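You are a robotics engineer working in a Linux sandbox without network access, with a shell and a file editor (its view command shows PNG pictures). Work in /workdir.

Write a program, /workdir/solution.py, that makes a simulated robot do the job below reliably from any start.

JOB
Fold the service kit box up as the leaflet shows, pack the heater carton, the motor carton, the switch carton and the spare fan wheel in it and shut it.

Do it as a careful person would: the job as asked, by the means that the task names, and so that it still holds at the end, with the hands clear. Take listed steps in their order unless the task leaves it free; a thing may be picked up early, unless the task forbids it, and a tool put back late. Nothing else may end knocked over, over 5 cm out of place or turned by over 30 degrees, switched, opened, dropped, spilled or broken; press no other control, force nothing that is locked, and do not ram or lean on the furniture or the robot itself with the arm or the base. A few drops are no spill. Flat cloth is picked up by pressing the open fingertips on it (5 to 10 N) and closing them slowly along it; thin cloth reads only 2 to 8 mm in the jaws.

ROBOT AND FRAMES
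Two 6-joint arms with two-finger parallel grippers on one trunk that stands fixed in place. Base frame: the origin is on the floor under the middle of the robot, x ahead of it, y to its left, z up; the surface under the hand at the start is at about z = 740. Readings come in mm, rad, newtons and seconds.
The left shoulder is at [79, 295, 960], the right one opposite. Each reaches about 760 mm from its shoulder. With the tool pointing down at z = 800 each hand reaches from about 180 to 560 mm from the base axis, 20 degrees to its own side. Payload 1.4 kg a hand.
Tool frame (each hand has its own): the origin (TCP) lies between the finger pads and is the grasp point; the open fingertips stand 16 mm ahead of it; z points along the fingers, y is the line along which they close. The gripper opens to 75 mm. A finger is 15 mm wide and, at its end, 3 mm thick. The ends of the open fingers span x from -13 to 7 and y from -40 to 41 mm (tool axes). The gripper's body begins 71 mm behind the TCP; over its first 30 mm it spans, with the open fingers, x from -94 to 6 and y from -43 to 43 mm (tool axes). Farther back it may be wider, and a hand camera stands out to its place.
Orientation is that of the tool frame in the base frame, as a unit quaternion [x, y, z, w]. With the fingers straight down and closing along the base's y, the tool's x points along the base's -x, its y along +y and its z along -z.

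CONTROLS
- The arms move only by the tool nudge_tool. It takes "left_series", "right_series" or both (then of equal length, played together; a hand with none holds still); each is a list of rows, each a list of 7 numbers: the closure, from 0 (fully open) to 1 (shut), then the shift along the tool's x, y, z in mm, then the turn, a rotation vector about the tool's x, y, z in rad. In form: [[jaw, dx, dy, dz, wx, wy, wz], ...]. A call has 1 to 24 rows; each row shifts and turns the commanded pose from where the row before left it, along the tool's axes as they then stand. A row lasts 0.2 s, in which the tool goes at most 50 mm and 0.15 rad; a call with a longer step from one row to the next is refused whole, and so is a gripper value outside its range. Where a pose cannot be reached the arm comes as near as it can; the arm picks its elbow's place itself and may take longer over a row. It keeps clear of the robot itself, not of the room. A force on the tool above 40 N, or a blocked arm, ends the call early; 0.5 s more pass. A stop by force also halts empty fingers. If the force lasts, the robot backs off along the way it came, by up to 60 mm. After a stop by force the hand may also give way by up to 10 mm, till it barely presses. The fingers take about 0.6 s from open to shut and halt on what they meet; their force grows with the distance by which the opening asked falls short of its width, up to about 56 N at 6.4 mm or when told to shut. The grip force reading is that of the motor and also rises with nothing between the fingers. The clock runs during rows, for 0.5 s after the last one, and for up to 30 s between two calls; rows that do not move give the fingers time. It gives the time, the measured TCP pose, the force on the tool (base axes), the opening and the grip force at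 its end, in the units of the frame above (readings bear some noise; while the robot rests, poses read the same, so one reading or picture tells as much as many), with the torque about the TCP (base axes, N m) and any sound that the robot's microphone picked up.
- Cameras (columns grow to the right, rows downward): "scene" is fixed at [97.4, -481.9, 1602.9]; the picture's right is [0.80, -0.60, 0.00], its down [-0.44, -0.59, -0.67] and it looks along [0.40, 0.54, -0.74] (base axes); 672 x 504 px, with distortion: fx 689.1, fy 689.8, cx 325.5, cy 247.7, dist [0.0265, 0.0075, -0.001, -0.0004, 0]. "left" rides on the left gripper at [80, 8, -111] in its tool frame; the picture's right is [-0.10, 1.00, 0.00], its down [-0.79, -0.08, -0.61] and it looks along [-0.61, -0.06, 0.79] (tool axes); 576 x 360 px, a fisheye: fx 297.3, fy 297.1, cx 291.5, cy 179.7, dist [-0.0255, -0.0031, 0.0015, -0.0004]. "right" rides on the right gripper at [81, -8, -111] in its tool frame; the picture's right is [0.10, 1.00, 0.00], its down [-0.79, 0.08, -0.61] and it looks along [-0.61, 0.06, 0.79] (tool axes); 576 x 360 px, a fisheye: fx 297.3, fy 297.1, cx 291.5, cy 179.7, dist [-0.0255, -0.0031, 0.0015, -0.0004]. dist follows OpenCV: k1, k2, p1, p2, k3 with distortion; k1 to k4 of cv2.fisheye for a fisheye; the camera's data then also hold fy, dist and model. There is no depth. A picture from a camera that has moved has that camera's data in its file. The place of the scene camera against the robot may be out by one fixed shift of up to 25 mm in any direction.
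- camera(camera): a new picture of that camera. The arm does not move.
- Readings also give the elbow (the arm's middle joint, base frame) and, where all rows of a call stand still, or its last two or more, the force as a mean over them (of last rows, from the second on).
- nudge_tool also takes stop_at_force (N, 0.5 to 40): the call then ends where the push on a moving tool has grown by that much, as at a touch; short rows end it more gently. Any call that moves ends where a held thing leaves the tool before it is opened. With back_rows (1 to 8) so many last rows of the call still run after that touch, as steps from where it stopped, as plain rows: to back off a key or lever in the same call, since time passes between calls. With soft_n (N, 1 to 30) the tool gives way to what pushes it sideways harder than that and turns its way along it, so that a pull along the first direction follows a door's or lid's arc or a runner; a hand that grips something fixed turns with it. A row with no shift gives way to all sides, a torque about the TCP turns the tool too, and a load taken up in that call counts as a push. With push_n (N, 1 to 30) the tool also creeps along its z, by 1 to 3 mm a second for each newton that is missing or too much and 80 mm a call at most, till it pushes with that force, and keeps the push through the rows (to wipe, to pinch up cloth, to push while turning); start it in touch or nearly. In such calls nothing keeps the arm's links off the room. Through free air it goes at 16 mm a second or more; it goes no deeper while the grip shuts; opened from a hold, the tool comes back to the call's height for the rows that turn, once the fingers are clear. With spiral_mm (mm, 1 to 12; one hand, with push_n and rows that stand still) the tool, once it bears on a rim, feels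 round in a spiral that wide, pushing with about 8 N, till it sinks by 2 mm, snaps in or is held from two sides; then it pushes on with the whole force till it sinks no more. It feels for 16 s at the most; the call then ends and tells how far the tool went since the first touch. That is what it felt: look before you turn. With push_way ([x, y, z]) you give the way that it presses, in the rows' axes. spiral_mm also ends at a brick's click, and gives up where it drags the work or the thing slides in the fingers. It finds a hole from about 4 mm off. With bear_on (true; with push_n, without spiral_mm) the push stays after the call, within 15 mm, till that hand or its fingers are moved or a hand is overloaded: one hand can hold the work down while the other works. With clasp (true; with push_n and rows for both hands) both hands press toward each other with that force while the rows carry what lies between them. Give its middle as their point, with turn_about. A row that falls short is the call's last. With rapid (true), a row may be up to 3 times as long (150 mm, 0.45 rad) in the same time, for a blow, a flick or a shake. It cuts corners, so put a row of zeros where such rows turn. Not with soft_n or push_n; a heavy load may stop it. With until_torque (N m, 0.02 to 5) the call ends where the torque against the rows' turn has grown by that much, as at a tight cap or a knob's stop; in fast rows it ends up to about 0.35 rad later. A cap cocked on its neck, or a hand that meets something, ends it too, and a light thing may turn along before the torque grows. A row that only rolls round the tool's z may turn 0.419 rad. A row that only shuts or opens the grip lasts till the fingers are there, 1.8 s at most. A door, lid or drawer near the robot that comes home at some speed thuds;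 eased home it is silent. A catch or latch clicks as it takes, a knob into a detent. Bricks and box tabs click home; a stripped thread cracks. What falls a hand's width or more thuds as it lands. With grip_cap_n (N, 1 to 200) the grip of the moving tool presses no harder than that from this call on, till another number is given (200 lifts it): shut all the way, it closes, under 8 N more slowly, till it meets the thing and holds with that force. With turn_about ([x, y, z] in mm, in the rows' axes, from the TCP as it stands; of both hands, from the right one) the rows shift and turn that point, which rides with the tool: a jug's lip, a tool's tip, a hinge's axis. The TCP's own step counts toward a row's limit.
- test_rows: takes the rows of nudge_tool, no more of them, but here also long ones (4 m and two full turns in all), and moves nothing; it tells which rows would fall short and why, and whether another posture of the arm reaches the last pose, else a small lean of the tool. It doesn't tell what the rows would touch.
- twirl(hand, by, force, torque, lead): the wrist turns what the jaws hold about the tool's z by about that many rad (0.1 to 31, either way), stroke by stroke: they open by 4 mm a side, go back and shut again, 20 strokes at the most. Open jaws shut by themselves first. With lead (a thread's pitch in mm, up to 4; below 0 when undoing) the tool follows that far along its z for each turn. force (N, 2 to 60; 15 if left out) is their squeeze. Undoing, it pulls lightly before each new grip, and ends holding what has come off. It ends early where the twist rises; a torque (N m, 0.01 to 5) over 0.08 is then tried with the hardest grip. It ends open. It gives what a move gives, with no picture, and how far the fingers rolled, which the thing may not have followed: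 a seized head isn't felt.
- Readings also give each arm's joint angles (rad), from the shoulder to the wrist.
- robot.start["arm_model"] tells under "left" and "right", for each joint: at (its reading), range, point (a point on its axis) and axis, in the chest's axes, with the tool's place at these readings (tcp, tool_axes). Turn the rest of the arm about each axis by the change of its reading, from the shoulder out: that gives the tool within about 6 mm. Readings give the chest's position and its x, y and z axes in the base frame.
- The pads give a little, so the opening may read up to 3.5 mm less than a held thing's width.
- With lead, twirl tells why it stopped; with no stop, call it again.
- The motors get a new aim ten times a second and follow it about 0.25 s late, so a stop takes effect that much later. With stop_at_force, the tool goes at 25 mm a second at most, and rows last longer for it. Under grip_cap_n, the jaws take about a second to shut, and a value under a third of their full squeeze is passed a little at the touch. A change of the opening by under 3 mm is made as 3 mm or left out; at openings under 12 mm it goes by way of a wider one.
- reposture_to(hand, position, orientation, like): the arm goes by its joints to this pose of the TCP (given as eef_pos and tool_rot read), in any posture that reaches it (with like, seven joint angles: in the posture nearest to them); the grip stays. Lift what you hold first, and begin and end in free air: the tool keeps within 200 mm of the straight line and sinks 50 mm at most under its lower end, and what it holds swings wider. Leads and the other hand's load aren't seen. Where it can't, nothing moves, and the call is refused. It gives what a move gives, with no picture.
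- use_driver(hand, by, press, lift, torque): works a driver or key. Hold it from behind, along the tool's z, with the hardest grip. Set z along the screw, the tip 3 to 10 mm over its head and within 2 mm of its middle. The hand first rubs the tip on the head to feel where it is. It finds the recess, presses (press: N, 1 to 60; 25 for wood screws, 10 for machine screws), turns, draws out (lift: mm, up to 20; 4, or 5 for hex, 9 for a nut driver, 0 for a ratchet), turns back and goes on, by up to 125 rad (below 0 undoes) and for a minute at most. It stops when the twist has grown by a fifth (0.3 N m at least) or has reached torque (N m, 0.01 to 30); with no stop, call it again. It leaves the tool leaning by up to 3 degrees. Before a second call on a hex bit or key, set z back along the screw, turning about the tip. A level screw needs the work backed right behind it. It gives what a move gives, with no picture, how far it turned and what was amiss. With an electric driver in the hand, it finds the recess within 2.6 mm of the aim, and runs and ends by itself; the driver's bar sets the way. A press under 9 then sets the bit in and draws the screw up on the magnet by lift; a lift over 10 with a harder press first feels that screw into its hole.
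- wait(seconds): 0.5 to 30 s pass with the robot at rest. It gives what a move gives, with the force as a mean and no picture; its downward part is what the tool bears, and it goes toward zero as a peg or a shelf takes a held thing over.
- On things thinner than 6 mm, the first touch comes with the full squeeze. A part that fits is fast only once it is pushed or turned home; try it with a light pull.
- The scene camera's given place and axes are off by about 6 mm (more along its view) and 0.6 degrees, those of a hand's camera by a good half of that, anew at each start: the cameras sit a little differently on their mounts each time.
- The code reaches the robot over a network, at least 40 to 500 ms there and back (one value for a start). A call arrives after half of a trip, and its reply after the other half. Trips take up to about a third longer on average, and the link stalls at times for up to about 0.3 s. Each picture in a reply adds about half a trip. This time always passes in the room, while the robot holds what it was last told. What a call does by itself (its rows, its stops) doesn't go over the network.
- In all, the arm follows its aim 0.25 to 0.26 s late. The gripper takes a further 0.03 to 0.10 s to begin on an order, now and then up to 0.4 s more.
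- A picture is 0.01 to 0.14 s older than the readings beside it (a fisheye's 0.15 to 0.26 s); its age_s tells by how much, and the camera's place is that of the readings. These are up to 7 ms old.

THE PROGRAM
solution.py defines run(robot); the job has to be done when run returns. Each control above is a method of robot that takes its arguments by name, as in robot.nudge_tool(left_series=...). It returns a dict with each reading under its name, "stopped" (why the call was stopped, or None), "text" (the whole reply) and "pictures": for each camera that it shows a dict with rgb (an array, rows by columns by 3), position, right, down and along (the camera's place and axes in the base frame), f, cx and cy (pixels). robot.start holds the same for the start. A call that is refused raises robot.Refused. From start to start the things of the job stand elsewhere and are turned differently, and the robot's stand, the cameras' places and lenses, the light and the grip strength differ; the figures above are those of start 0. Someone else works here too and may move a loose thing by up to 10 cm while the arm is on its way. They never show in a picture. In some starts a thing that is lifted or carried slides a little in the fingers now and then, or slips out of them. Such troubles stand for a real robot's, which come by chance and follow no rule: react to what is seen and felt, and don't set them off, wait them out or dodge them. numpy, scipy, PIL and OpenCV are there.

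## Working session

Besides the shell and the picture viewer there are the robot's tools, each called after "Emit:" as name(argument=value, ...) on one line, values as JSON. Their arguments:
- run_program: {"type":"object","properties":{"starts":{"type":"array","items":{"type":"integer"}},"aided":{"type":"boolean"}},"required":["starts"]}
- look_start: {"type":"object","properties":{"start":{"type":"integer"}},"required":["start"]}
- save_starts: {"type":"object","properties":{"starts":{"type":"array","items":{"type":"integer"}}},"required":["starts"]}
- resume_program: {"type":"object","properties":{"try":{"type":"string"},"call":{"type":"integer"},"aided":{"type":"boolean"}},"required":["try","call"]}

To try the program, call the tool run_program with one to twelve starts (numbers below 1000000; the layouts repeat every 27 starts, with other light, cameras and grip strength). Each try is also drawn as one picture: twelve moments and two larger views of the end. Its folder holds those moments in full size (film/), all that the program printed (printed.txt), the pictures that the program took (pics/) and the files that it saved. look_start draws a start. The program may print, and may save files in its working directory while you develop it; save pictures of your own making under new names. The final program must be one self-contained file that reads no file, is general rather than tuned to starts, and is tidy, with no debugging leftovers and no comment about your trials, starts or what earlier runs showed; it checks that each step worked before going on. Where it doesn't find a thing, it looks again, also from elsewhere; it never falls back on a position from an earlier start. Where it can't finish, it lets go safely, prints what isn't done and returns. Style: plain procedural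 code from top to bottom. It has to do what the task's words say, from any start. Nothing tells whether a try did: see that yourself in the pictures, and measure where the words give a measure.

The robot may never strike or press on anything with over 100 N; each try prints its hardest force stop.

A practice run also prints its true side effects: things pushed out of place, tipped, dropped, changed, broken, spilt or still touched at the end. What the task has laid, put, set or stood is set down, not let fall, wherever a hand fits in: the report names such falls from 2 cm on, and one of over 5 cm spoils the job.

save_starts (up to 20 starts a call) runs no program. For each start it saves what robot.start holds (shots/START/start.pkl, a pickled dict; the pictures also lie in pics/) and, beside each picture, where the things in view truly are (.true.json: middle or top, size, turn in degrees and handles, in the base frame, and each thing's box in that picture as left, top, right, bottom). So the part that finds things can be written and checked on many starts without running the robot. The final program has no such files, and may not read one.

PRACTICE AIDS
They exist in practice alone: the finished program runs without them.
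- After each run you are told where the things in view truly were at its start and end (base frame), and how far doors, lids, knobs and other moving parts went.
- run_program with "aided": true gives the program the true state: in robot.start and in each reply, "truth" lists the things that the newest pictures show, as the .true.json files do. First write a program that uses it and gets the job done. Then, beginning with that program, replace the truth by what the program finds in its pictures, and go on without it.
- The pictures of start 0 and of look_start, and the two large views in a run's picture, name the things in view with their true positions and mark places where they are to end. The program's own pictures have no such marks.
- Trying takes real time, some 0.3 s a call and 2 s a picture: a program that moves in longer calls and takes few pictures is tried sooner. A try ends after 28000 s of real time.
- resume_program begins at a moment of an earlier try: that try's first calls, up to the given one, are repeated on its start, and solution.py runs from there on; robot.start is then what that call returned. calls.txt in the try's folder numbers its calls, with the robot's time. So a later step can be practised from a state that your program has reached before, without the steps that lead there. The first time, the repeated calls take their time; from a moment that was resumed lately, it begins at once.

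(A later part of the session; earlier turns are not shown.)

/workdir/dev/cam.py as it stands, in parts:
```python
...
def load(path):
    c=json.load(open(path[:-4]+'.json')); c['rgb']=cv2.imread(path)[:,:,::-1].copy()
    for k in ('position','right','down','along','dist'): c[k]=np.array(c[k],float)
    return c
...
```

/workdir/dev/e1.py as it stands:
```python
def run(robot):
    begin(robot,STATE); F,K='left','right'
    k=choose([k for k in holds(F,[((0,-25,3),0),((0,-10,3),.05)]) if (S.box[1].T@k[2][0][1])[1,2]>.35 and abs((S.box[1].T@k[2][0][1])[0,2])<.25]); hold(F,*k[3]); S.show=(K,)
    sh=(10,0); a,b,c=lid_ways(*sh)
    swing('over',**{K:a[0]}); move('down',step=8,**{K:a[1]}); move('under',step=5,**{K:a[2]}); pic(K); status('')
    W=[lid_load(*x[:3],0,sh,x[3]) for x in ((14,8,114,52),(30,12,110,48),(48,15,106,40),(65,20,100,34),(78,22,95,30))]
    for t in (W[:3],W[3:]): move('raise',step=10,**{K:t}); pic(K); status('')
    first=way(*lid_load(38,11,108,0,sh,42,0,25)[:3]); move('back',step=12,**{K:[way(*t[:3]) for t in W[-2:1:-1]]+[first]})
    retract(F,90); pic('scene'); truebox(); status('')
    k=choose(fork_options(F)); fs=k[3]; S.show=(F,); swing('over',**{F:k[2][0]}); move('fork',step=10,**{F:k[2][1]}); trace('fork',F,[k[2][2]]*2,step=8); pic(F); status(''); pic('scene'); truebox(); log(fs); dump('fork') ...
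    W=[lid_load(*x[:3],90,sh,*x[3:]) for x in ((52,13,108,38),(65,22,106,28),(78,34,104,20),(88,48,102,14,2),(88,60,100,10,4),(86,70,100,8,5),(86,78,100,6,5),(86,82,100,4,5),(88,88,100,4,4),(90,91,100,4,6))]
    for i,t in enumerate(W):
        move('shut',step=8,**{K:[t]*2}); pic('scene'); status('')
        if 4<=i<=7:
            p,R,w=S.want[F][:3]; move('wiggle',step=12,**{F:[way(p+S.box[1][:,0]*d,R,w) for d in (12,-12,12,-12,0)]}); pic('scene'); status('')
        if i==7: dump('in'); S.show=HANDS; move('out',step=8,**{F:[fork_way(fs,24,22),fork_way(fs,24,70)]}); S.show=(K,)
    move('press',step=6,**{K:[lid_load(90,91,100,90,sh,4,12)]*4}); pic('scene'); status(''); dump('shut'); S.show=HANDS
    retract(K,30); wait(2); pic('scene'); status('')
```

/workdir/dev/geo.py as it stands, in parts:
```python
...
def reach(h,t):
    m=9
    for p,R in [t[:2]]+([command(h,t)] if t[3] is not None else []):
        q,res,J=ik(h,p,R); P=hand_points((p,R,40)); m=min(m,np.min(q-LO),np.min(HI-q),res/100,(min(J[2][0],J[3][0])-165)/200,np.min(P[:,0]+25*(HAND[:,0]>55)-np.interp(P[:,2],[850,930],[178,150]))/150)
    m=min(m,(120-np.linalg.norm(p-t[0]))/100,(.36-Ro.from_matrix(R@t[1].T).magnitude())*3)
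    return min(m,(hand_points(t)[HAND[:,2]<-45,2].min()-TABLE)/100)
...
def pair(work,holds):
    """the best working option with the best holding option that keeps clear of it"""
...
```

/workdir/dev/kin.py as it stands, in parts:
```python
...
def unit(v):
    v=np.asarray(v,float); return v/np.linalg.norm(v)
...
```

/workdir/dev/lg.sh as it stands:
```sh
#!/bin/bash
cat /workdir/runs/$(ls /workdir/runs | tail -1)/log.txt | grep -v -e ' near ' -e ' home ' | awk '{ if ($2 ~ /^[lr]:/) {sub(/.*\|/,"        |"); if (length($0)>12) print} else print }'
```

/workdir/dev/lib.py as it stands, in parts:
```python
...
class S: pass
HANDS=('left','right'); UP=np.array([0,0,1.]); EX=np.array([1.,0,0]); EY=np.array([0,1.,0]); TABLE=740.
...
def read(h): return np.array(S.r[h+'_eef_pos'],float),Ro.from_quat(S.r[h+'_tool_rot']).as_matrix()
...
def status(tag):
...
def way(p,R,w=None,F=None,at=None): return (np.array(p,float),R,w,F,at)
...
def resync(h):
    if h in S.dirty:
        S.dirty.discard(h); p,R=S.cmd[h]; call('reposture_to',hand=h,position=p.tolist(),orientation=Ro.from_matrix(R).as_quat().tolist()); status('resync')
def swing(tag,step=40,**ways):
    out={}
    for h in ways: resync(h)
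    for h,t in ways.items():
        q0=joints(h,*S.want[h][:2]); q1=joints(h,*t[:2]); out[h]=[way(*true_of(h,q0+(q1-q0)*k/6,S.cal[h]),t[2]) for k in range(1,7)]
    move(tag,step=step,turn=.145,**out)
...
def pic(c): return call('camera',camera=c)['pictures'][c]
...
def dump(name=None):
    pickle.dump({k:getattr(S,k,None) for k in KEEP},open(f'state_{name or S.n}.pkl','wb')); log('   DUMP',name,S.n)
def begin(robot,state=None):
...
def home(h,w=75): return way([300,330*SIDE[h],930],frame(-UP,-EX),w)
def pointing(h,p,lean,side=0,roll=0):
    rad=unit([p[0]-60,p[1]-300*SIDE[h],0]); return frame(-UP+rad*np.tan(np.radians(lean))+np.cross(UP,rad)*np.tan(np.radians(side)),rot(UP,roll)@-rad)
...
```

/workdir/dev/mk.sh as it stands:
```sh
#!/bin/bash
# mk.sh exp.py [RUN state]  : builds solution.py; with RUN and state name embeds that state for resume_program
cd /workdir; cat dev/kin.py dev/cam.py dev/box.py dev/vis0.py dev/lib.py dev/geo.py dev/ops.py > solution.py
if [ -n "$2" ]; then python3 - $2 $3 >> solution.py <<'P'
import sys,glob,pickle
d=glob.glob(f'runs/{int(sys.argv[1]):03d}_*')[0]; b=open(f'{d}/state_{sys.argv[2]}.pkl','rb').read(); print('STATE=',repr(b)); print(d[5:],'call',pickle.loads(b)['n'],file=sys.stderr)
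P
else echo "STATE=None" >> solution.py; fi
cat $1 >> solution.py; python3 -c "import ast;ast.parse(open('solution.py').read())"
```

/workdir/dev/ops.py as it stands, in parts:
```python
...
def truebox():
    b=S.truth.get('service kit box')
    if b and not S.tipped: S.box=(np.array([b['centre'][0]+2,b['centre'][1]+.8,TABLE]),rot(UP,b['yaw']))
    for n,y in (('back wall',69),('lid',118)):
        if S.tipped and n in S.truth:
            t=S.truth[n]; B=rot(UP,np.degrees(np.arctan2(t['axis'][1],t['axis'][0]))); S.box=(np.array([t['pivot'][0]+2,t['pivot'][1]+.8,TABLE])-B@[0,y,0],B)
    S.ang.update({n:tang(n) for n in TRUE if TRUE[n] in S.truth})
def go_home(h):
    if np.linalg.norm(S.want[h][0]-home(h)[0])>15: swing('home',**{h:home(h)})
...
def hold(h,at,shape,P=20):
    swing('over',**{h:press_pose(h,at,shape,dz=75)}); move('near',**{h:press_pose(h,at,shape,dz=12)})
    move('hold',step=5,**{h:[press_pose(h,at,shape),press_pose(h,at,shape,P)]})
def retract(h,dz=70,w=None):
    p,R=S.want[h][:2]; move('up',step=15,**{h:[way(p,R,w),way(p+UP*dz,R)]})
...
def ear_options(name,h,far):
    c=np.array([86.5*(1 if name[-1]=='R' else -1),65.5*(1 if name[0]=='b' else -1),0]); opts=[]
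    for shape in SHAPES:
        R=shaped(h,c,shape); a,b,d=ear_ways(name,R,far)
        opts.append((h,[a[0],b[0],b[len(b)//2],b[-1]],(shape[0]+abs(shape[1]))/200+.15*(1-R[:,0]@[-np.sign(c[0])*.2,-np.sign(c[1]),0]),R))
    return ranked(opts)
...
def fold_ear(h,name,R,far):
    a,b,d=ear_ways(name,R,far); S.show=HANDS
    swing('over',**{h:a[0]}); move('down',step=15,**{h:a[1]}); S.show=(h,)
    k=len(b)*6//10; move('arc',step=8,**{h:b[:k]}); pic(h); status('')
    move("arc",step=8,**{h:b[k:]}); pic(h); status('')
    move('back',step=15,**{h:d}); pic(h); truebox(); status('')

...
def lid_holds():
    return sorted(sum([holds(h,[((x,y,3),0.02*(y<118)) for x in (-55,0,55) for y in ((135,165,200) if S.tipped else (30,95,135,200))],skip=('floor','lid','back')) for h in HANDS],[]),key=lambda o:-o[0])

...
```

Emit:
resume_program(try="068_start5", call=450, aided=true)

```text
start 5: the program ran to its end; ended at 982 s after 56 calls; force stops 0; side effects: none; picture: runs/069_start5/film.png
truly, at the start (base frame, mm): service kit box middle [423.0, 6.0, 741.0], turned 172.0 degrees; heater carton middle [442.0, 275.0, 753.0], turned 2.0 degrees; service kit box inside top [422.0, 4.0, 743.0], turned 172.0 degrees; motor carton middle [692.0, 149.0, 753.0], turned -20.0 degrees; switch carton middle [465.0, -357.0, 751.0], turned -180.0 degrees; spare fan wheel middle [513.0, -282.0, 748.0], turned -163.0 degrees; service kit box right side middle [312.0, 20.0, 741.0], turned to 0.0 degrees (shut 90.0, open 0.0); service kit box right front ear middle [325.0, 114.0, 741.0], turned to -0.0 degrees (shut 90.0, open 0.0); service kit box right lid wing middle [299.0, -165.0, 741.0], turned to 0.0 degrees (shut 90.0, open 0.0); service kit box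 right back ear middle [300.0, -72.0, 741.0], turned to 0.0 degrees (shut 90.0, open 0.0); service kit box lid middle [399.0, -175.0, 741.0], turned to -0.0 degrees (shut 90.0, open 0.0); service kit box back wall middle [410.0, -87.0, 741.0], turned to -0.0 degrees (shut 90.0, open 0.0); service kit box front wall middle [435.0, 99.0, 741.0], turned to -0.0 degrees (shut 90.0, open 0.0); service kit box wall top middle [439.0, 126.0, 741.0], turned to -0.0 degrees (shut 90.0, open 0.0); service kit box lid flap middle [388.0, -258.0, 741.0], turned to 0.0 degrees (shut 90.0, open 0.0); service kit box inner wall middle [442.0, 153.0, 741.0], turned to -0.0 degrees (shut 90.0, open 0.0)
truly, at the end (base frame, mm): service kit box middle [391.0, 51.0, 741.0], turned -180.0 degrees; heater carton middle [446.0, 262.0, 753.0], turned 4.0 degrees; service kit box inside top [391.0, 50.0, 743.0], turned -180.0 degrees; motor carton middle [692.0, 149.0, 753.0], turned -20.0 degrees; switch carton middle [465.0, -357.0, 751.0], turned -180.0 degrees; spare fan wheel middle [514.0, -288.0, 748.0], turned -168.0 degrees; service kit box wall top middle [391.0, 117.0, 791.0], turned to 88.3 degrees (shut 90.0, open 0.0); service kit box front wall middle [391.0, 121.0, 766.0], turned to 89.4 degrees (shut 90.0, open 0.0); service kit box inner wall middle [391.0, 113.0, 767.0], turned to 90.9 degrees (shut 90.0, open 0.0); service kit box right front ear middle [333.0, 117.0, 766.0], turned to 89.6 degrees (shut 90.0, open 0.0); service kit box right side middle [304.0, 51.0, 766.0], turned to 89.1 degrees (shut 90.0, open 0.0); service kit box left side middle [478.0, 52.0, 766.0], turned to 89.1 degrees (shut 90.0, open 0.0); service kit box right back ear middle [332.0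, -20.0, 766.0], turned to 79.2 degrees (shut 90.0, open 0.0); service kit box left back ear middle [452.0, -20.0, 766.0], turned to 77.9 degrees (shut 90.0, open 0.0); service kit box back wall middle [392.0, -42.0, 743.0], turned to 2.8 degrees (shut 90.0, open 0.0); service kit box lid middle [392.0, -129.0, 758.0], turned to 9.9 degrees (shut 90.0, open 0.0)
truly, parts that move: service kit box right side turns from 90 (shut) to 0 (open) degrees: 0 at the start, 0 to 89.1 on the way, 89.1 at the end; service kit box right front ear turns from 90 (shut) to 0 (open) degrees: -0 at the start, -0 to 89.6 on the way, 89.6 at the end; service kit box right lid wing turns from 90 (shut) to 0 (open) degrees: 0 at the start, 0 to 61 on the way, 60.9 at the end; service kit box right back ear turns from 90 (shut) to 0 (open) degrees: 0 at the start, 0 to 79.5 on the way, 79.2 at the end; service kit box lid turns from 90 (shut) to 0 (open) degrees: -0 at the start, -0 to 12.8 on the way, 9.9 at the end; service kit box back wall turns from 90 (shut) to 0 (open) degrees: -0 at the start, -0 to 3.8 on the way, 2.8 at the end; service kit box front wall turns from 90 (shut) to 0 (open) degrees: -0 at the start, -0 to 89.4 on the way, 89.4 at the end; service kit box wall top turns from 90 (shut) to 0 (open) degrees: -0 at the start, -0 to 88.3 on the way, 88.3 at the end
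```

```bash
cd /workdir && dev/lg.sh | grep -v -e ' over ' -e ' up ' -e ' down ' -e ' hold ' -e '| err' -e resync -e ' close ' -e ' ease ' | cut -c1-150
```

```text
#457 under r:[2,245,22] e[2,9,-4] F[-2,1,-1] o0 g46 |  
#459 raise r:[0,171,146] e[0,18,13] F[0,0,-2] o0 g46 |  bwl=2
#461 raise r:[-1,82,174] e[-1,17,28] F[3,2,0] o0 g46 |  
#463 back r:[1,218,97] e[1,16,4] F[-3,-1,0] o0 g46 |  
#468 fork l:[1,-65,38] e[1,0,0] F[0,-1,1] o45 g0 |  
#469 fork l:[1,-65,38] e[1,-1,0] F[0,-1,-1] o21 g0 |  
#470 fork l:[2,-65,37] e[3,-1,-1] F[3,-1,1] o21 g0 |  
(30, 0, 1)
   DUMP fork 472
#473 shut r:[1,166,149] e[1,19,12] F[-5,0,0] o0 g46 |  
#475 shut r:[0,118,172] e[0,21,19] F[1,1,0] o0 g46 |  
#477 shut r:[2,64,171] e[1,22,23] F[2,1,0] o0 g46 |  
#479 shut r:[3,10,151] e[3,13,27] F[2,0,0] o0 g46 |  
#481 shut r:[7,-2,125] e[7,13,18] F[3,2,-1] o0 g46 |  
#483 wiggle r:[7,-2,125] e[7,13,18] F[1,2,0] o0 g46 | 392 51 741 y-179 t0 
#485 shut r:[10,-2,104] e[9,18,10] F[6,7,-1] o0 g46 |  
#487 wiggle r:[10,-2,105] e[9,18,10] F[1,2,0] o0 g46 | 392 51 741 y-180 t0 
#489 shut r:[11,-2,87] e[10,22,7] F[7,7,-1] o0 g46 |  
#491 wiggle r:[10,-2,88] e[10,22,7] F[2,2,0] o0 g46 |  
#493 shut r:[11,-2,79] e[10,24,5] F[0,0,1] o0 g46 |  
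#495 wiggle r:[11,-2,79] e[10,24,5] F[1,2,0] o0 g46 | 391 51 741 y-180 t0 
   DUMP in 496
#497 out l:[3,-101,92] e[3,-1,-6] F[2,1,-1] o24 g0 r:[11,-2,79] e[10,24,5] F[2,0,0] o0 g46 |  
#498 shut r:[10,-3,68] e[9,27,8] F[-1,-1,0] o0 g46 |  
#500 shut r:[13,-7,55] e[12,25,4] F[-4,-4,0] o0 g46 |  
#502 press r:[21,2,32] e[20,33,-19] F[-1,0,1] o0 g46 |  
   DUMP shut 503
#505 wait l:[3,-101,93] e[3,-1,-6] F[-1,1,1] o24 g0 r:[2,-16,111] e[1,17,29] F[0,0,-1] o0 g46 |  
```

```bash
cd /workdir && sed -i "s/    begin(robot,STATE); F,K='left','right'/    begin(robot,STATE); F,K='left','right'; S.dirty={K}; resync(K)/" dev/e1.py && dev/mk.sh dev/e1.py 68 twisted
```

```text
068_start5 call 450
```

Emit:
resume_program(try="068_start5", call=450, aided=true)

```text
start 5: the program ran to its end; ended at 981 s after 57 calls; force stops 0; side effects: none; picture: runs/070_start5/film.png
truly, at the start (base frame, mm): service kit box middle [423.0, 6.0, 741.0], turned 172.0 degrees; heater carton middle [442.0, 275.0, 753.0], turned 2.0 degrees; service kit box inside top [422.0, 4.0, 743.0], turned 172.0 degrees; motor carton middle [692.0, 149.0, 753.0], turned -20.0 degrees; switch carton middle [465.0, -357.0, 751.0], turned -180.0 degrees; spare fan wheel middle [513.0, -282.0, 748.0], turned -163.0 degrees; service kit box right side middle [312.0, 20.0, 741.0], turned to 0.0 degrees (shut 90.0, open 0.0); service kit box right front ear middle [325.0, 114.0, 741.0], turned to -0.0 degrees (shut 90.0, open 0.0); service kit box right lid wing middle [299.0, -165.0, 741.0], turned to 0.0 degrees (shut 90.0, open 0.0); service kit box right back ear middle [300.0, -72.0, 741.0], turned to 0.0 degrees (shut 90.0, open 0.0); service kit box lid middle [399.0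, -175.0, 741.0], turned to -0.0 degrees (shut 90.0, open 0.0); service kit box back wall middle [410.0, -87.0, 741.0], turned to -0.0 degrees (shut 90.0, open 0.0); service kit box front wall middle [435.0, 99.0, 741.0], turned to -0.0 degrees (shut 90.0, open 0.0); service kit box wall top middle [439.0, 126.0, 741.0], turned to -0.0 degrees (shut 90.0, open 0.0); service kit box lid flap middle [388.0, -258.0, 741.0], turned to 0.0 degrees (shut 90.0, open 0.0); service kit box inner wall middle [442.0, 153.0, 741.0], turned to -0.0 degrees (shut 90.0, open 0.0)
truly, at the end (base frame, mm): service kit box middle [392.0, 51.0, 741.0], turned 180.0 degrees; heater carton middle [446.0, 262.0, 753.0], turned 4.0 degrees; service kit box inside top [392.0, 49.0, 743.0], turned 180.0 degrees; motor carton middle [692.0, 149.0, 753.0], turned -20.0 degrees; switch carton middle [465.0, -357.0, 751.0], turned -180.0 degrees; spare fan wheel middle [514.0, -288.0, 748.0], turned -168.0 degrees; service kit box wall top middle [393.0, 117.0, 791.0], turned to 88.3 degrees (shut 90.0, open 0.0); service kit box inner wall middle [393.0, 113.0, 767.0], turned to 90.9 degrees (shut 90.0, open 0.0); service kit box front wall middle [393.0, 120.0, 766.0], turned to 89.4 degrees (shut 90.0, open 0.0); service kit box right front ear middle [335.0, 117.0, 766.0], turned to 89.6 degrees (shut 90.0, open 0.0); service kit box right side middle [306.0, 51.0, 766.0], turned to 89.1 degrees (shut 90.0, open 0.0); service kit box right back ear middle [333.0, -20.0, 766.0], turned to 79.2 degrees (shut 90.0, open 0.0); service kit box left side middle [479.0, 51.0, 766.0], turned to 89.0 degrees (shut 90.0, open 0.0); service kit box left back ear middle [452.0, -21.0, 766.0], turned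 to 78.1 degrees (shut 90.0, open 0.0); service kit box back wall middle [392.0, -43.0, 743.0], turned to 2.9 degrees (shut 90.0, open 0.0); service kit box lid middle [392.0, -123.0, 775.0], turned to 26.3 degrees (shut 90.0, open 0.0)
truly, parts that move: service kit box right side turns from 90 (shut) to 0 (open) degrees: 0 at the start, 0 to 89.1 on the way, 89.1 at the end; service kit box right front ear turns from 90 (shut) to 0 (open) degrees: -0 at the start, -0 to 89.6 on the way, 89.6 at the end; service kit box right lid wing turns from 90 (shut) to 0 (open) degrees: 0 at the start, 0 to 61 on the way, 61 at the end; service kit box right back ear turns from 90 (shut) to 0 (open) degrees: 0 at the start, 0 to 79.2 on the way, 79.2 at the end; service kit box lid turns from 90 (shut) to 0 (open) degrees: -0 at the start, -0 to 53.3 on the way, 26.3 at the end; service kit box back wall turns from 90 (shut) to 0 (open) degrees: -0 at the start, -0 to 3.7 on the way, 2.9 at the end; service kit box front wall turns from 90 (shut) to 0 (open) degrees: -0 at the start, -0 to 89.4 on the way, 89.4 at the end; service kit box wall top turns from 90 (shut) to 0 (open) degrees: -0 at the start, -0 to 88.3 on the way, 88.3 at the end
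```

```bash
cd /workdir && dev/lg.sh | grep -v -e ' over ' -e ' up ' -e ' down ' -e ' hold ' -e '| err' -e resync -e ' close ' -e ' ease ' | cut -c1-150
```

```text
#458 under r:[0,238,23] e[0,1,-1] F[-1,1,-1] o0 g46 |  
#460 raise r:[0,155,128] e[0,1,-3] F[1,2,-2] o0 g46 |  l=53
#462 raise r:[-1,59,151] e[0,-7,7] F[6,4,0] o0 g46 |  bwl=2 l=27
#464 back r:[0,203,93] e[0,0,1] F[3,-2,1] o0 g46 |  l=26
#469 fork l:[2,-65,38] e[2,-1,-1] F[4,0,2] o45 g0 |  
#470 fork l:[3,-66,38] e[3,-1,0] F[2,0,1] o21 g0 | 393 49 741 y-180 t0 lf=78
#471 fork l:[1,-65,37] e[3,-2,-2] F[2,-1,0] o21 g0 | 393 49 742 y-180 t0 
(30, 0, 1)
   DUMP fork 473
#474 shut r:[1,145,136] e[1,-4,0] F[-1,2,-1] o0 g46 | 393 49 741 y-180 t0 
#476 shut r:[0,95,153] e[0,-5,2] F[1,0,0] o0 g47 |  
#478 shut r:[2,41,145] e[2,-3,-2] F[1,2,-1] o0 g46 |  
#480 shut r:[3,-9,119] e[3,-9,-5] F[1,2,0] o0 g46 |  
#482 shut r:[6,-18,91] e[6,-6,-16] F[2,3,0] o0 g45 |  
#484 wiggle r:[6,-19,91] e[6,-6,-15] F[2,2,0] o0 g46 | 392 50 741 y-180 t0 
#486 shut r:[8,-16,71] e[7,1,-23] F[-5,-5,0] o0 g47 |  
#488 wiggle r:[8,-16,70] e[7,1,-23] F[0,1,1] o0 g46 | 392 51 741 y-180 t0 
#490 shut r:[10,-13,54] e[9,9,-27] F[0,3,1] o0 g46 |  
#492 wiggle r:[10,-13,54] e[9,9,-27] F[1,1,0] o0 g46 | 393 51 741 y180 t0 
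#494 shut r:[10,-12,46] e[9,12,-28] F[1,2,-1] o0 g46 |  
#496 wiggle r:[10,-12,46] e[9,12,-27] F[1,2,0] o0 g46 | 392 51 741 y180 t0 bwl=3
   DUMP in 497
#498 out l:[3,-101,93] e[3,-1,-5] F[-4,0,-1] o24 g0 r:[10,-12,46] e[9,11,-27] F[2,3,1] o0 g46 |  
#499 shut r:[8,-12,37] e[8,16,-23] F[0,0,1] o0 g46 |  
#501 shut r:[12,-14,19] e[11,16,-32] F[2,2,0] o0 g46 |  
#503 press r:[14,-11,13] e[13,19,-38] F[1,0,0] o0 g46 |  
      >> right hand out of reach, approached as far as the arm can: row 3 (row 3: the arm would meet the other arm; short by 5.0 mm and 0.017 rad)
      >> right hand out of reach, approached as far as the arm can: row 3 (row 3: the arm would meet the other arm; short by 5.0 mm and 0.017 rad)
   DUMP shut 504
#506 wait l:[3,-101,94] e[3,-1,-5] F[-2,0,0] o24 g0 r:[12,-13,43] e[-2,-2,0] F[0,-1,-1] o0 g46 |  
```

```bash
cd /workdir
python3 - <<'E'
L=open('dev/e1.py').read().split('\n')
L=L[:2]+["""    for n in ('bearR','bearL'):
        w,k=pair(sorted(sum([ear_options(n,h,172) for h in HANDS],[]),key=lambda o:-o[0]),lid_holds()); hold(k[1],*k[3]); fold_ear(w[1],n,w[3],172); retract(k[1],90); go_home(F); go_home(K); pic('scene'); truebox(); status('')
    dump('ears')"""]+L[2:]
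open('dev/e1.py','w').write('\n'.join(L))
E
dev/mk.sh dev/e1.py 68 twisted
```

```text
068_start5 call 450
```

Emit:
resume_program(try="068_start5", call=450, aided=true)

```text
start 5: the program crashed; ended at 935 s after 24 calls; force stops 0; side effects: none; picture: runs/071_start5/film.png
truly, at the start (base frame, mm): service kit box middle [423.0, 6.0, 741.0], turned 172.0 degrees; heater carton middle [442.0, 275.0, 753.0], turned 2.0 degrees; service kit box inside top [422.0, 4.0, 743.0], turned 172.0 degrees; motor carton middle [692.0, 149.0, 753.0], turned -20.0 degrees; switch carton middle [465.0, -357.0, 751.0], turned -180.0 degrees; spare fan wheel middle [513.0, -282.0, 748.0], turned -163.0 degrees; service kit box right side middle [312.0, 20.0, 741.0], turned to 0.0 degrees (shut 90.0, open 0.0); service kit box right front ear middle [325.0, 114.0, 741.0], turned to -0.0 degrees (shut 90.0, open 0.0); service kit box right lid wing middle [299.0, -165.0, 741.0], turned to 0.0 degrees (shut 90.0, open 0.0); service kit box right back ear middle [300.0, -72.0, 741.0], turned to 0.0 degrees (shut 90.0, open 0.0); service kit box lid middle [399.0, -175.0, 741.0], turned to -0.0 degrees (shut 90.0, open 0.0); service kit box back wall middle [410.0, -87.0, 741.0], turned to -0.0 degrees (shut 90.0, open 0.0); service kit box front wall middle [435.0, 99.0, 741.0], turned to -0.0 degrees (shut 90.0, open 0.0); service kit box wall top middle [439.0, 126.0, 741.0], turned to -0.0 degrees (shut 90.0, open 0.0); service kit box lid flap middle [388.0, -258.0, 741.0], turned to 0.0 degrees (shut 90.0, open 0.0); service kit box inner wall middle [442.0, 153.0, 741.0], turned to -0.0 degrees (shut 90.0, open 0.0)
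truly, at the end (base frame, mm): service kit box middle [393.0, 49.0, 741.0], turned 180.0 degrees; heater carton middle [446.0, 262.0, 753.0], turned 4.0 degrees; service kit box inside top [393.0, 47.0, 743.0], turned 180.0 degrees; motor carton middle [692.0, 149.0, 753.0], turned -20.0 degrees; switch carton middle [465.0, -357.0, 751.0], turned -180.0 degrees; spare fan wheel middle [514.0, -288.0, 748.0], turned -168.0 degrees; service kit box right back ear middle [333.0, -22.0, 766.0], turned to 79.2 degrees (shut 90.0, open 0.0); service kit box lid flap middle [392.0, -194.0, 790.0], turned to 78.0 degrees (shut 90.0, open 0.0); service kit box right side middle [306.0, 49.0, 766.0], turned to 89.0 degrees (shut 90.0, open 0.0); service kit box back wall middle [393.0, -45.0, 743.0], turned to 2.8 degrees (shut 90.0, open 0.0); service kit box lid middle [393.0, -132.0, 757.0], turned to 9.1 degrees (shut 90.0, open 0.0); service kit box left back ear middle [453.0, -22.0, 766.0], turned to 78.0 degrees (shut 90.0, open 0.0); service kit box right lid wing middle [302.0, -131.0, 774.0], turned to 61.0 degrees (shut 90.0, open 0.0); service kit box left lid wing middle [480.0, -131.0, 775.0], turned to 72.2 degrees (shut 90.0, open 0.0); service kit box wall top middle [393.0, 115.0, 791.0], turned to 88.3 degrees (shut 90.0, open 0.0); service kit box inner wall middle [393.0, 111.0, 767.0], turned to 90.9 degrees (shut 90.0, open 0.0)
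truly, parts that move: service kit box right side turns from 90 (shut) to 0 (open) degrees: 0 at the start, 0 to 89.1 on the way, 89 at the end; service kit box right front ear turns from 90 (shut) to 0 (open) degrees: -0 at the start, -0 to -0 on the way, -0 at the end; service kit box right lid wing turns from 90 (shut) to 0 (open) degrees: 0 at the start, 0 to 61 on the way, 61 at the end; service kit box right back ear turns from 90 (shut) to 0 (open) degrees: 0 at the start, 0 to 79.2 on the way, 79.2 at the end; service kit box lid turns from 90 (shut) to 0 (open) degrees: -0 at the start, -0 to 10 on the way, 9.1 at the end; service kit box back wall turns from 90 (shut) to 0 (open) degrees: -0 at the start, -0 to 3.7 on the way, 2.8 at the end; service kit box front wall turns from 90 (shut) to 0 (open) degrees: -0 at the start, -0 to 89.4 on the way, 89.4 at the end; service kit box wall top turns from 90 (shut) to 0 (open) degrees: -0 at the start, -0 to 88.3 on the way, 88.3 at the end
Traceback (most recent call last):
  File "solution.py", line 693, in run
    w,k=pair(sorted(sum([ear_options(n,h,172) for h in HANDS],[]),key=lambda o:-o[0]),lid_holds()); hold(k[1],*k[3]); fold_ear(w[1],n,w[3],172); retract(k[1],90); go_home(F); go_home(K); pic('scene'); truebox(); status('')
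                                                                                                                                                                   ~~~~~~~^^^
  File "solution.py", line 408, in go_home
    if np.linalg.norm(S.want[h][0]-home(h)[0])>15: swing('home',**{h:home(h)})
                                                   ~~~~~^^^^^^^^^^^^^^^^^^^^^^
  File "solution.py", line 241, in swing
    for h in ways: resync(h)
                   ~~~~~~^^^
  File "solution.py", line 238, in resync
    S.dirty.discard(h); p,R=S.cmd[h]; call('reposture_to',hand=h,position=p.tolist(),orientation=Ro.from_matrix(R).as_quat().tolist()); status('resync')
                                      ~~~~^^^^^^^^^^^^^^^^^^^^^^^^^^^^^^^^^^^^^^^^^^^^^^^^^^^^^^^^^^^^^^^^^^^^^^^^^^^^^^^^^^^^^^^^^^^^
  File "solution.py", line 187, in call
    r=getattr(S.robot,name)(**kw); S.n+=1; keep(r)
Refused: it found no way there; nothing moved
```

```bash
cd /workdir && dev/lg.sh | grep -v -e ' over ' -e ' up ' -e ' down ' -e ' hold ' -e '| err' -e resync -e ' close ' -e ' ease ' | cut -c1-150
```

```text
     no: left hand would fall short: row 7, 8 (row 7: the arm would meet the other arm; short by 42.0 mm and 0.209 rad; another posture of the arm rea
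     no: left hand would fall short: row 7, 8 (row 7: the arm would meet the other arm; short by 38.0 mm and 0.14 rad; another posture of the arm reac
     no: left hand would fall short: row 7, 8 (row 7: the arm would meet the other arm; short by 55.0 mm and 0.279 rad; another posture of the arm rea
     no: left hand would fall short: row 7, 8, 9 (row 7: the arm would meet the other arm; short by 89.0 mm and 0.454 rad; another posture of the arm 
     no: left hand would fall short: row 7, 8, 9, 10 (row 7: the arm would meet the other arm; short by 84.0 mm and 0.436 rad; another posture of the 
     no: left hand would fall short: row 7, 8 (row 7: the arm would meet the other arm; short by 50.0 mm and 0.244 rad; another posture of the arm rea
     no: left hand would fall short: row 7, 8 (row 7: the arm would meet the other arm; short by 34.0 mm and 0.175 rad; another posture of the arm rea
     no: left hand would fall short: row 7, 8, 9, 10 (row 7: the arm would meet the other arm; short by 70.0 mm and 0.262 rad; another posture of the 
     no: left hand would fall short: row 7, 8 (row 7: the arm would meet the other arm; short by 60.0 mm and 0.227 rad; another posture of the arm rea
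     no: left hand would fall short: row 7, 8, 9, 10 (row 7: the arm would meet the other arm; short by 104.0 mm and 0.384 rad; another posture of the
   pair -0.03 0.2 left 0.29 (array([  0, 200,   3]), (10, 0, 0), 20) 33.0
      >> left hand out of reach, approached as far as the arm can: row 23 (row 23: the arm would meet the other arm; short by 21.0 mm and 0.105 rad)
      >> left hand out of reach, approached as far as the arm can: row 1 (row 1: the arm would meet the other arm; short by 14.0 mm and 0.017 rad)
#467 arc l:[34,49,108] e[-13,-4,84] F[0,-1,2] o0 g42 |  
      >> left hand out of reach, approached as far as the arm can: row 1 (row 1: the arm would meet the other arm; short by 8.0 mm and 0.017 rad)
      >> left hand out of reach, approached as far as the arm can: row 1 (row 1: the arm would meet the other arm; short by 8.0 mm and 0.017 rad)
#469 arc l:[67,9,45] e[3,-18,20] F[-5,3,-1] o0 g42 | 393 48 760 y180 t10 bwl=3
        |  l=7
#471 back l:[41,46,47] e[-8,-45,-44] F[2,-2,0] o0 g42 | 393 48 759 y180 t10 
      >> left hand out of reach, approached as far as the arm can: row 7 (row 7: the arm would meet the other arm; short by 11.0 mm and 0.0 rad)
      >> left hand out of reach, approached as far as the arm can: row 7 (row 7: the arm would meet the other arm; short by 11.0 mm and 0.0 rad)
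```

```bash
cd /workdir && cat > dev/e_probe.py <<'E'
def run(robot):
    begin(robot,None); rng=np.random.default_rng(1); out=[]
    swing('home',left=home('left'),right=home('right'))
    def pose(h,p): return pointing(h,p,rng.uniform(-10,45),rng.uniform(-45,45),rng.uniform(-110,110))
    while len(out)<900:
        a=np.array([rng.uniform(280,520),rng.uniform(-100,100),rng.uniform(750,820)]); Ra=pose('left',a)
        b=a+[rng.uniform(-110,110),rng.uniform(-30,30),rng.uniform(-30,60)]; Rb=pose('right',b); b[2]=max(b[2],750)
        d=unit([rng.uniform(-.5,.5),-1,rng.uniform(-.1,.3)]); ps=[b+d*s for s in np.arange(300,-16,-15.)]
        if reach('left',way(a,Ra,0))<.1: continue
        k=next((i for i,p in enumerate(ps) if reach('right',way(p,Rb,0))<.08),len(ps)); ps=ps[:k]
        if k<14: continue
        rel=lambda c,p,R:[1.,*map(float,c[1].T@(p-c[0])),*map(float,Ro.from_matrix(c[1].T@R).as_rotvec())]; z=[1.]+[0.]*6
        L=[z,rel(S.cmd['left'],a,Ra)]+[z]*(k-1); Rr=[rel(S.cmd['right'],ps[0],Rb),z]+[rel((p,Rb),q,Rb) for p,q in zip(ps,ps[1:])]
        try: t=robot.test_rows(left_series=L,right_series=Rr)['text']
        except robot.Refused as e: t='refused '+str(e)
        out.append((a,Ra,ps,Rb,t))
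    pickle.dump(out,open('probe.pkl','wb'))
E
dev/mk.sh dev/e_probe.py
```

```text
(no output)
```

Emit:
run_program(starts=[5], aided=true)

```text
start 5: the program ran to its end; ended at 91 s after 901 calls; force stops 0; side effects: none; picture: runs/072_start5/film.png
truly, at the start (base frame, mm): service kit box middle [423.0, 6.0, 741.0], turned 172.0 degrees; heater carton middle [442.0, 275.0, 753.0], turned 2.0 degrees; service kit box inside top [422.0, 4.0, 743.0], turned 172.0 degrees; motor carton middle [692.0, 149.0, 753.0], turned -20.0 degrees; switch carton middle [465.0, -357.0, 751.0], turned -180.0 degrees; spare fan wheel middle [513.0, -282.0, 748.0], turned -163.0 degrees; service kit box right side middle [312.0, 20.0, 741.0], turned to 0.0 degrees (shut 90.0, open 0.0); service kit box right front ear middle [325.0, 114.0, 741.0], turned to -0.0 degrees (shut 90.0, open 0.0); service kit box right lid wing middle [299.0, -165.0, 741.0], turned to 0.0 degrees (shut 90.0, open 0.0); service kit box right back ear middle [300.0, -72.0, 741.0], turned to 0.0 degrees (shut 90.0, open 0.0); service kit box lid middle [399.0, -175.0, 741.0], turned to -0.0 degrees (shut 90.0, open 0.0); service kit box back wall middle [410.0, -87.0, 741.0], turned to -0.0 degrees (shut 90.0, open 0.0); service kit box front wall middle [435.0, 99.0, 741.0], turned to -0.0 degrees (shut 90.0, open 0.0); service kit box wall top middle [439.0, 126.0, 741.0], turned to -0.0 degrees (shut 90.0, open 0.0); service kit box lid flap middle [388.0, -258.0, 741.0], turned to 0.0 degrees (shut 90.0, open 0.0); service kit box inner wall middle [442.0, 153.0, 741.0], turned to -0.0 degrees (shut 90.0, open 0.0)
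truly, at the end (base frame, mm): service kit box middle [423.0, 6.0, 741.0], turned 172.0 degrees; heater carton middle [442.0, 275.0, 753.0], turned 2.0 degrees; service kit box inside top [422.0, 4.0, 743.0], turned 172.0 degrees; motor carton middle [692.0, 149.0, 753.0], turned -20.0 degrees; switch carton middle [465.0, -357.0, 751.0], turned -180.0 degrees; spare fan wheel middle [513.0, -282.0, 748.0], turned -163.0 degrees; service kit box lid flap middle [388.0, -258.0, 741.0], turned to 0.0 degrees (shut 90.0, open 0.0); service kit box right lid wing middle [299.0, -165.0, 741.0], turned to 0.0 degrees (shut 90.0, open 0.0); service kit box lid middle [399.0, -175.0, 741.0], turned to -0.0 degrees (shut 90.0, open 0.0); service kit box right front ear middle [325.0, 114.0, 741.0], turned to -0.0 degrees (shut 90.0, open 0.0); service kit box inner wall middle [442.0, 153.0, 741.0], turned to -0.0 degrees (shut 90.0, open 0.0); service kit box left lid wing middle [498.0, -191.0, 741.0], turned to 0.0 degrees (shut 90.0, open 0.0); service kit box wall top middle [439.0, 126.0, 741.0], turned to -0.0 degrees (shut 90.0, open 0.0); service kit box right back ear middle [300.0, -72.0, 741.0], turned to 0.0 degrees (shut 90.0, open 0.0); service kit box back wall middle [410.0, -87.0, 741.0], turned to -0.0 degrees (shut 90.0, open 0.0); service kit box front wall middle [435.0, 99.0, 741.0], turned to -0.0 degrees (shut 90.0, open 0.0)
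truly, parts that move: service kit box right side turns from 90 (shut) to 0 (open) degrees: 0 at the start, 0 to 0 on the way, 0 at the end; service kit box right front ear turns from 90 (shut) to 0 (open) degrees: -0 at the start, -0 to -0 on the way, -0 at the end; service kit box right lid wing turns from 90 (shut) to 0 (open) degrees: 0 at the start, 0 to 0 on the way, 0 at the end; service kit box right back ear turns from 90 (shut) to 0 (open) degrees: 0 at the start, 0 to 0 on the way, 0 at the end; service kit box lid turns from 90 (shut) to 0 (open) degrees: -0 at the start, -0 to -0 on the way, -0 at the end; service kit box back wall turns from 90 (shut) to 0 (open) degrees: -0 at the start, -0 to -0 on the way, -0 at the end; service kit box front wall turns from 90 (shut) to 0 (open) degrees: -0 at the start, -0 to -0 on the way, -0 at the end; service kit box wall top turns from 90 (shut) to 0 (open) degrees: -0 at the start, -0 to -0 on the way, -0 at the end
```

```bash
cd /workdir && python3 - <<'E'
import pickle,glob,re,collections
D=pickle.load(open(sorted(glob.glob('runs/*/probe.pkl'))[-1],'rb'))
print(len(D)); 
for d in D[:4]: print(d[4][:420]); print('--')
print(collections.Counter(re.sub(r'[\d.]+(, )?','',d[4])[:90] for d in D).most_common(8))
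E
```

```text
900
right hand would fall short: row 14, 15, 16, 17, 18, 19, 20, 21, 22, 23 (row 14: the arm would meet the other arm; short by 11.0 mm and 0.0 rad; another posture of the arm reaches the last pose)
--
right hand would fall short: row 20, 21, 22, 23 (row 20: the arm would meet the other arm; short by 5.0 mm and 0.0 rad; another posture of the arm reaches the last pose)
--
right hand would fall short: row 16, 17, 18, 19, 20, 21, 22, 23 (row 16: the arm would meet the other arm; short by 13.0 mm and 0.0 rad; another posture of the arm reaches the last pose)
--
right hand would fall short: row 19, 20, 21, 22, 23 (row 19: the arm would meet the other arm; short by 11.0 mm and 0.0 rad; another posture of the arm reaches the last pose)
--
[('right hand would fall short: row  (row : the arm would meet the other arm; short by  mm an', 656), ('every row is in reach', 239), ('left hand would fall short: row  (row : the arm would meet the other arm; short by  mm and', 5)]
```

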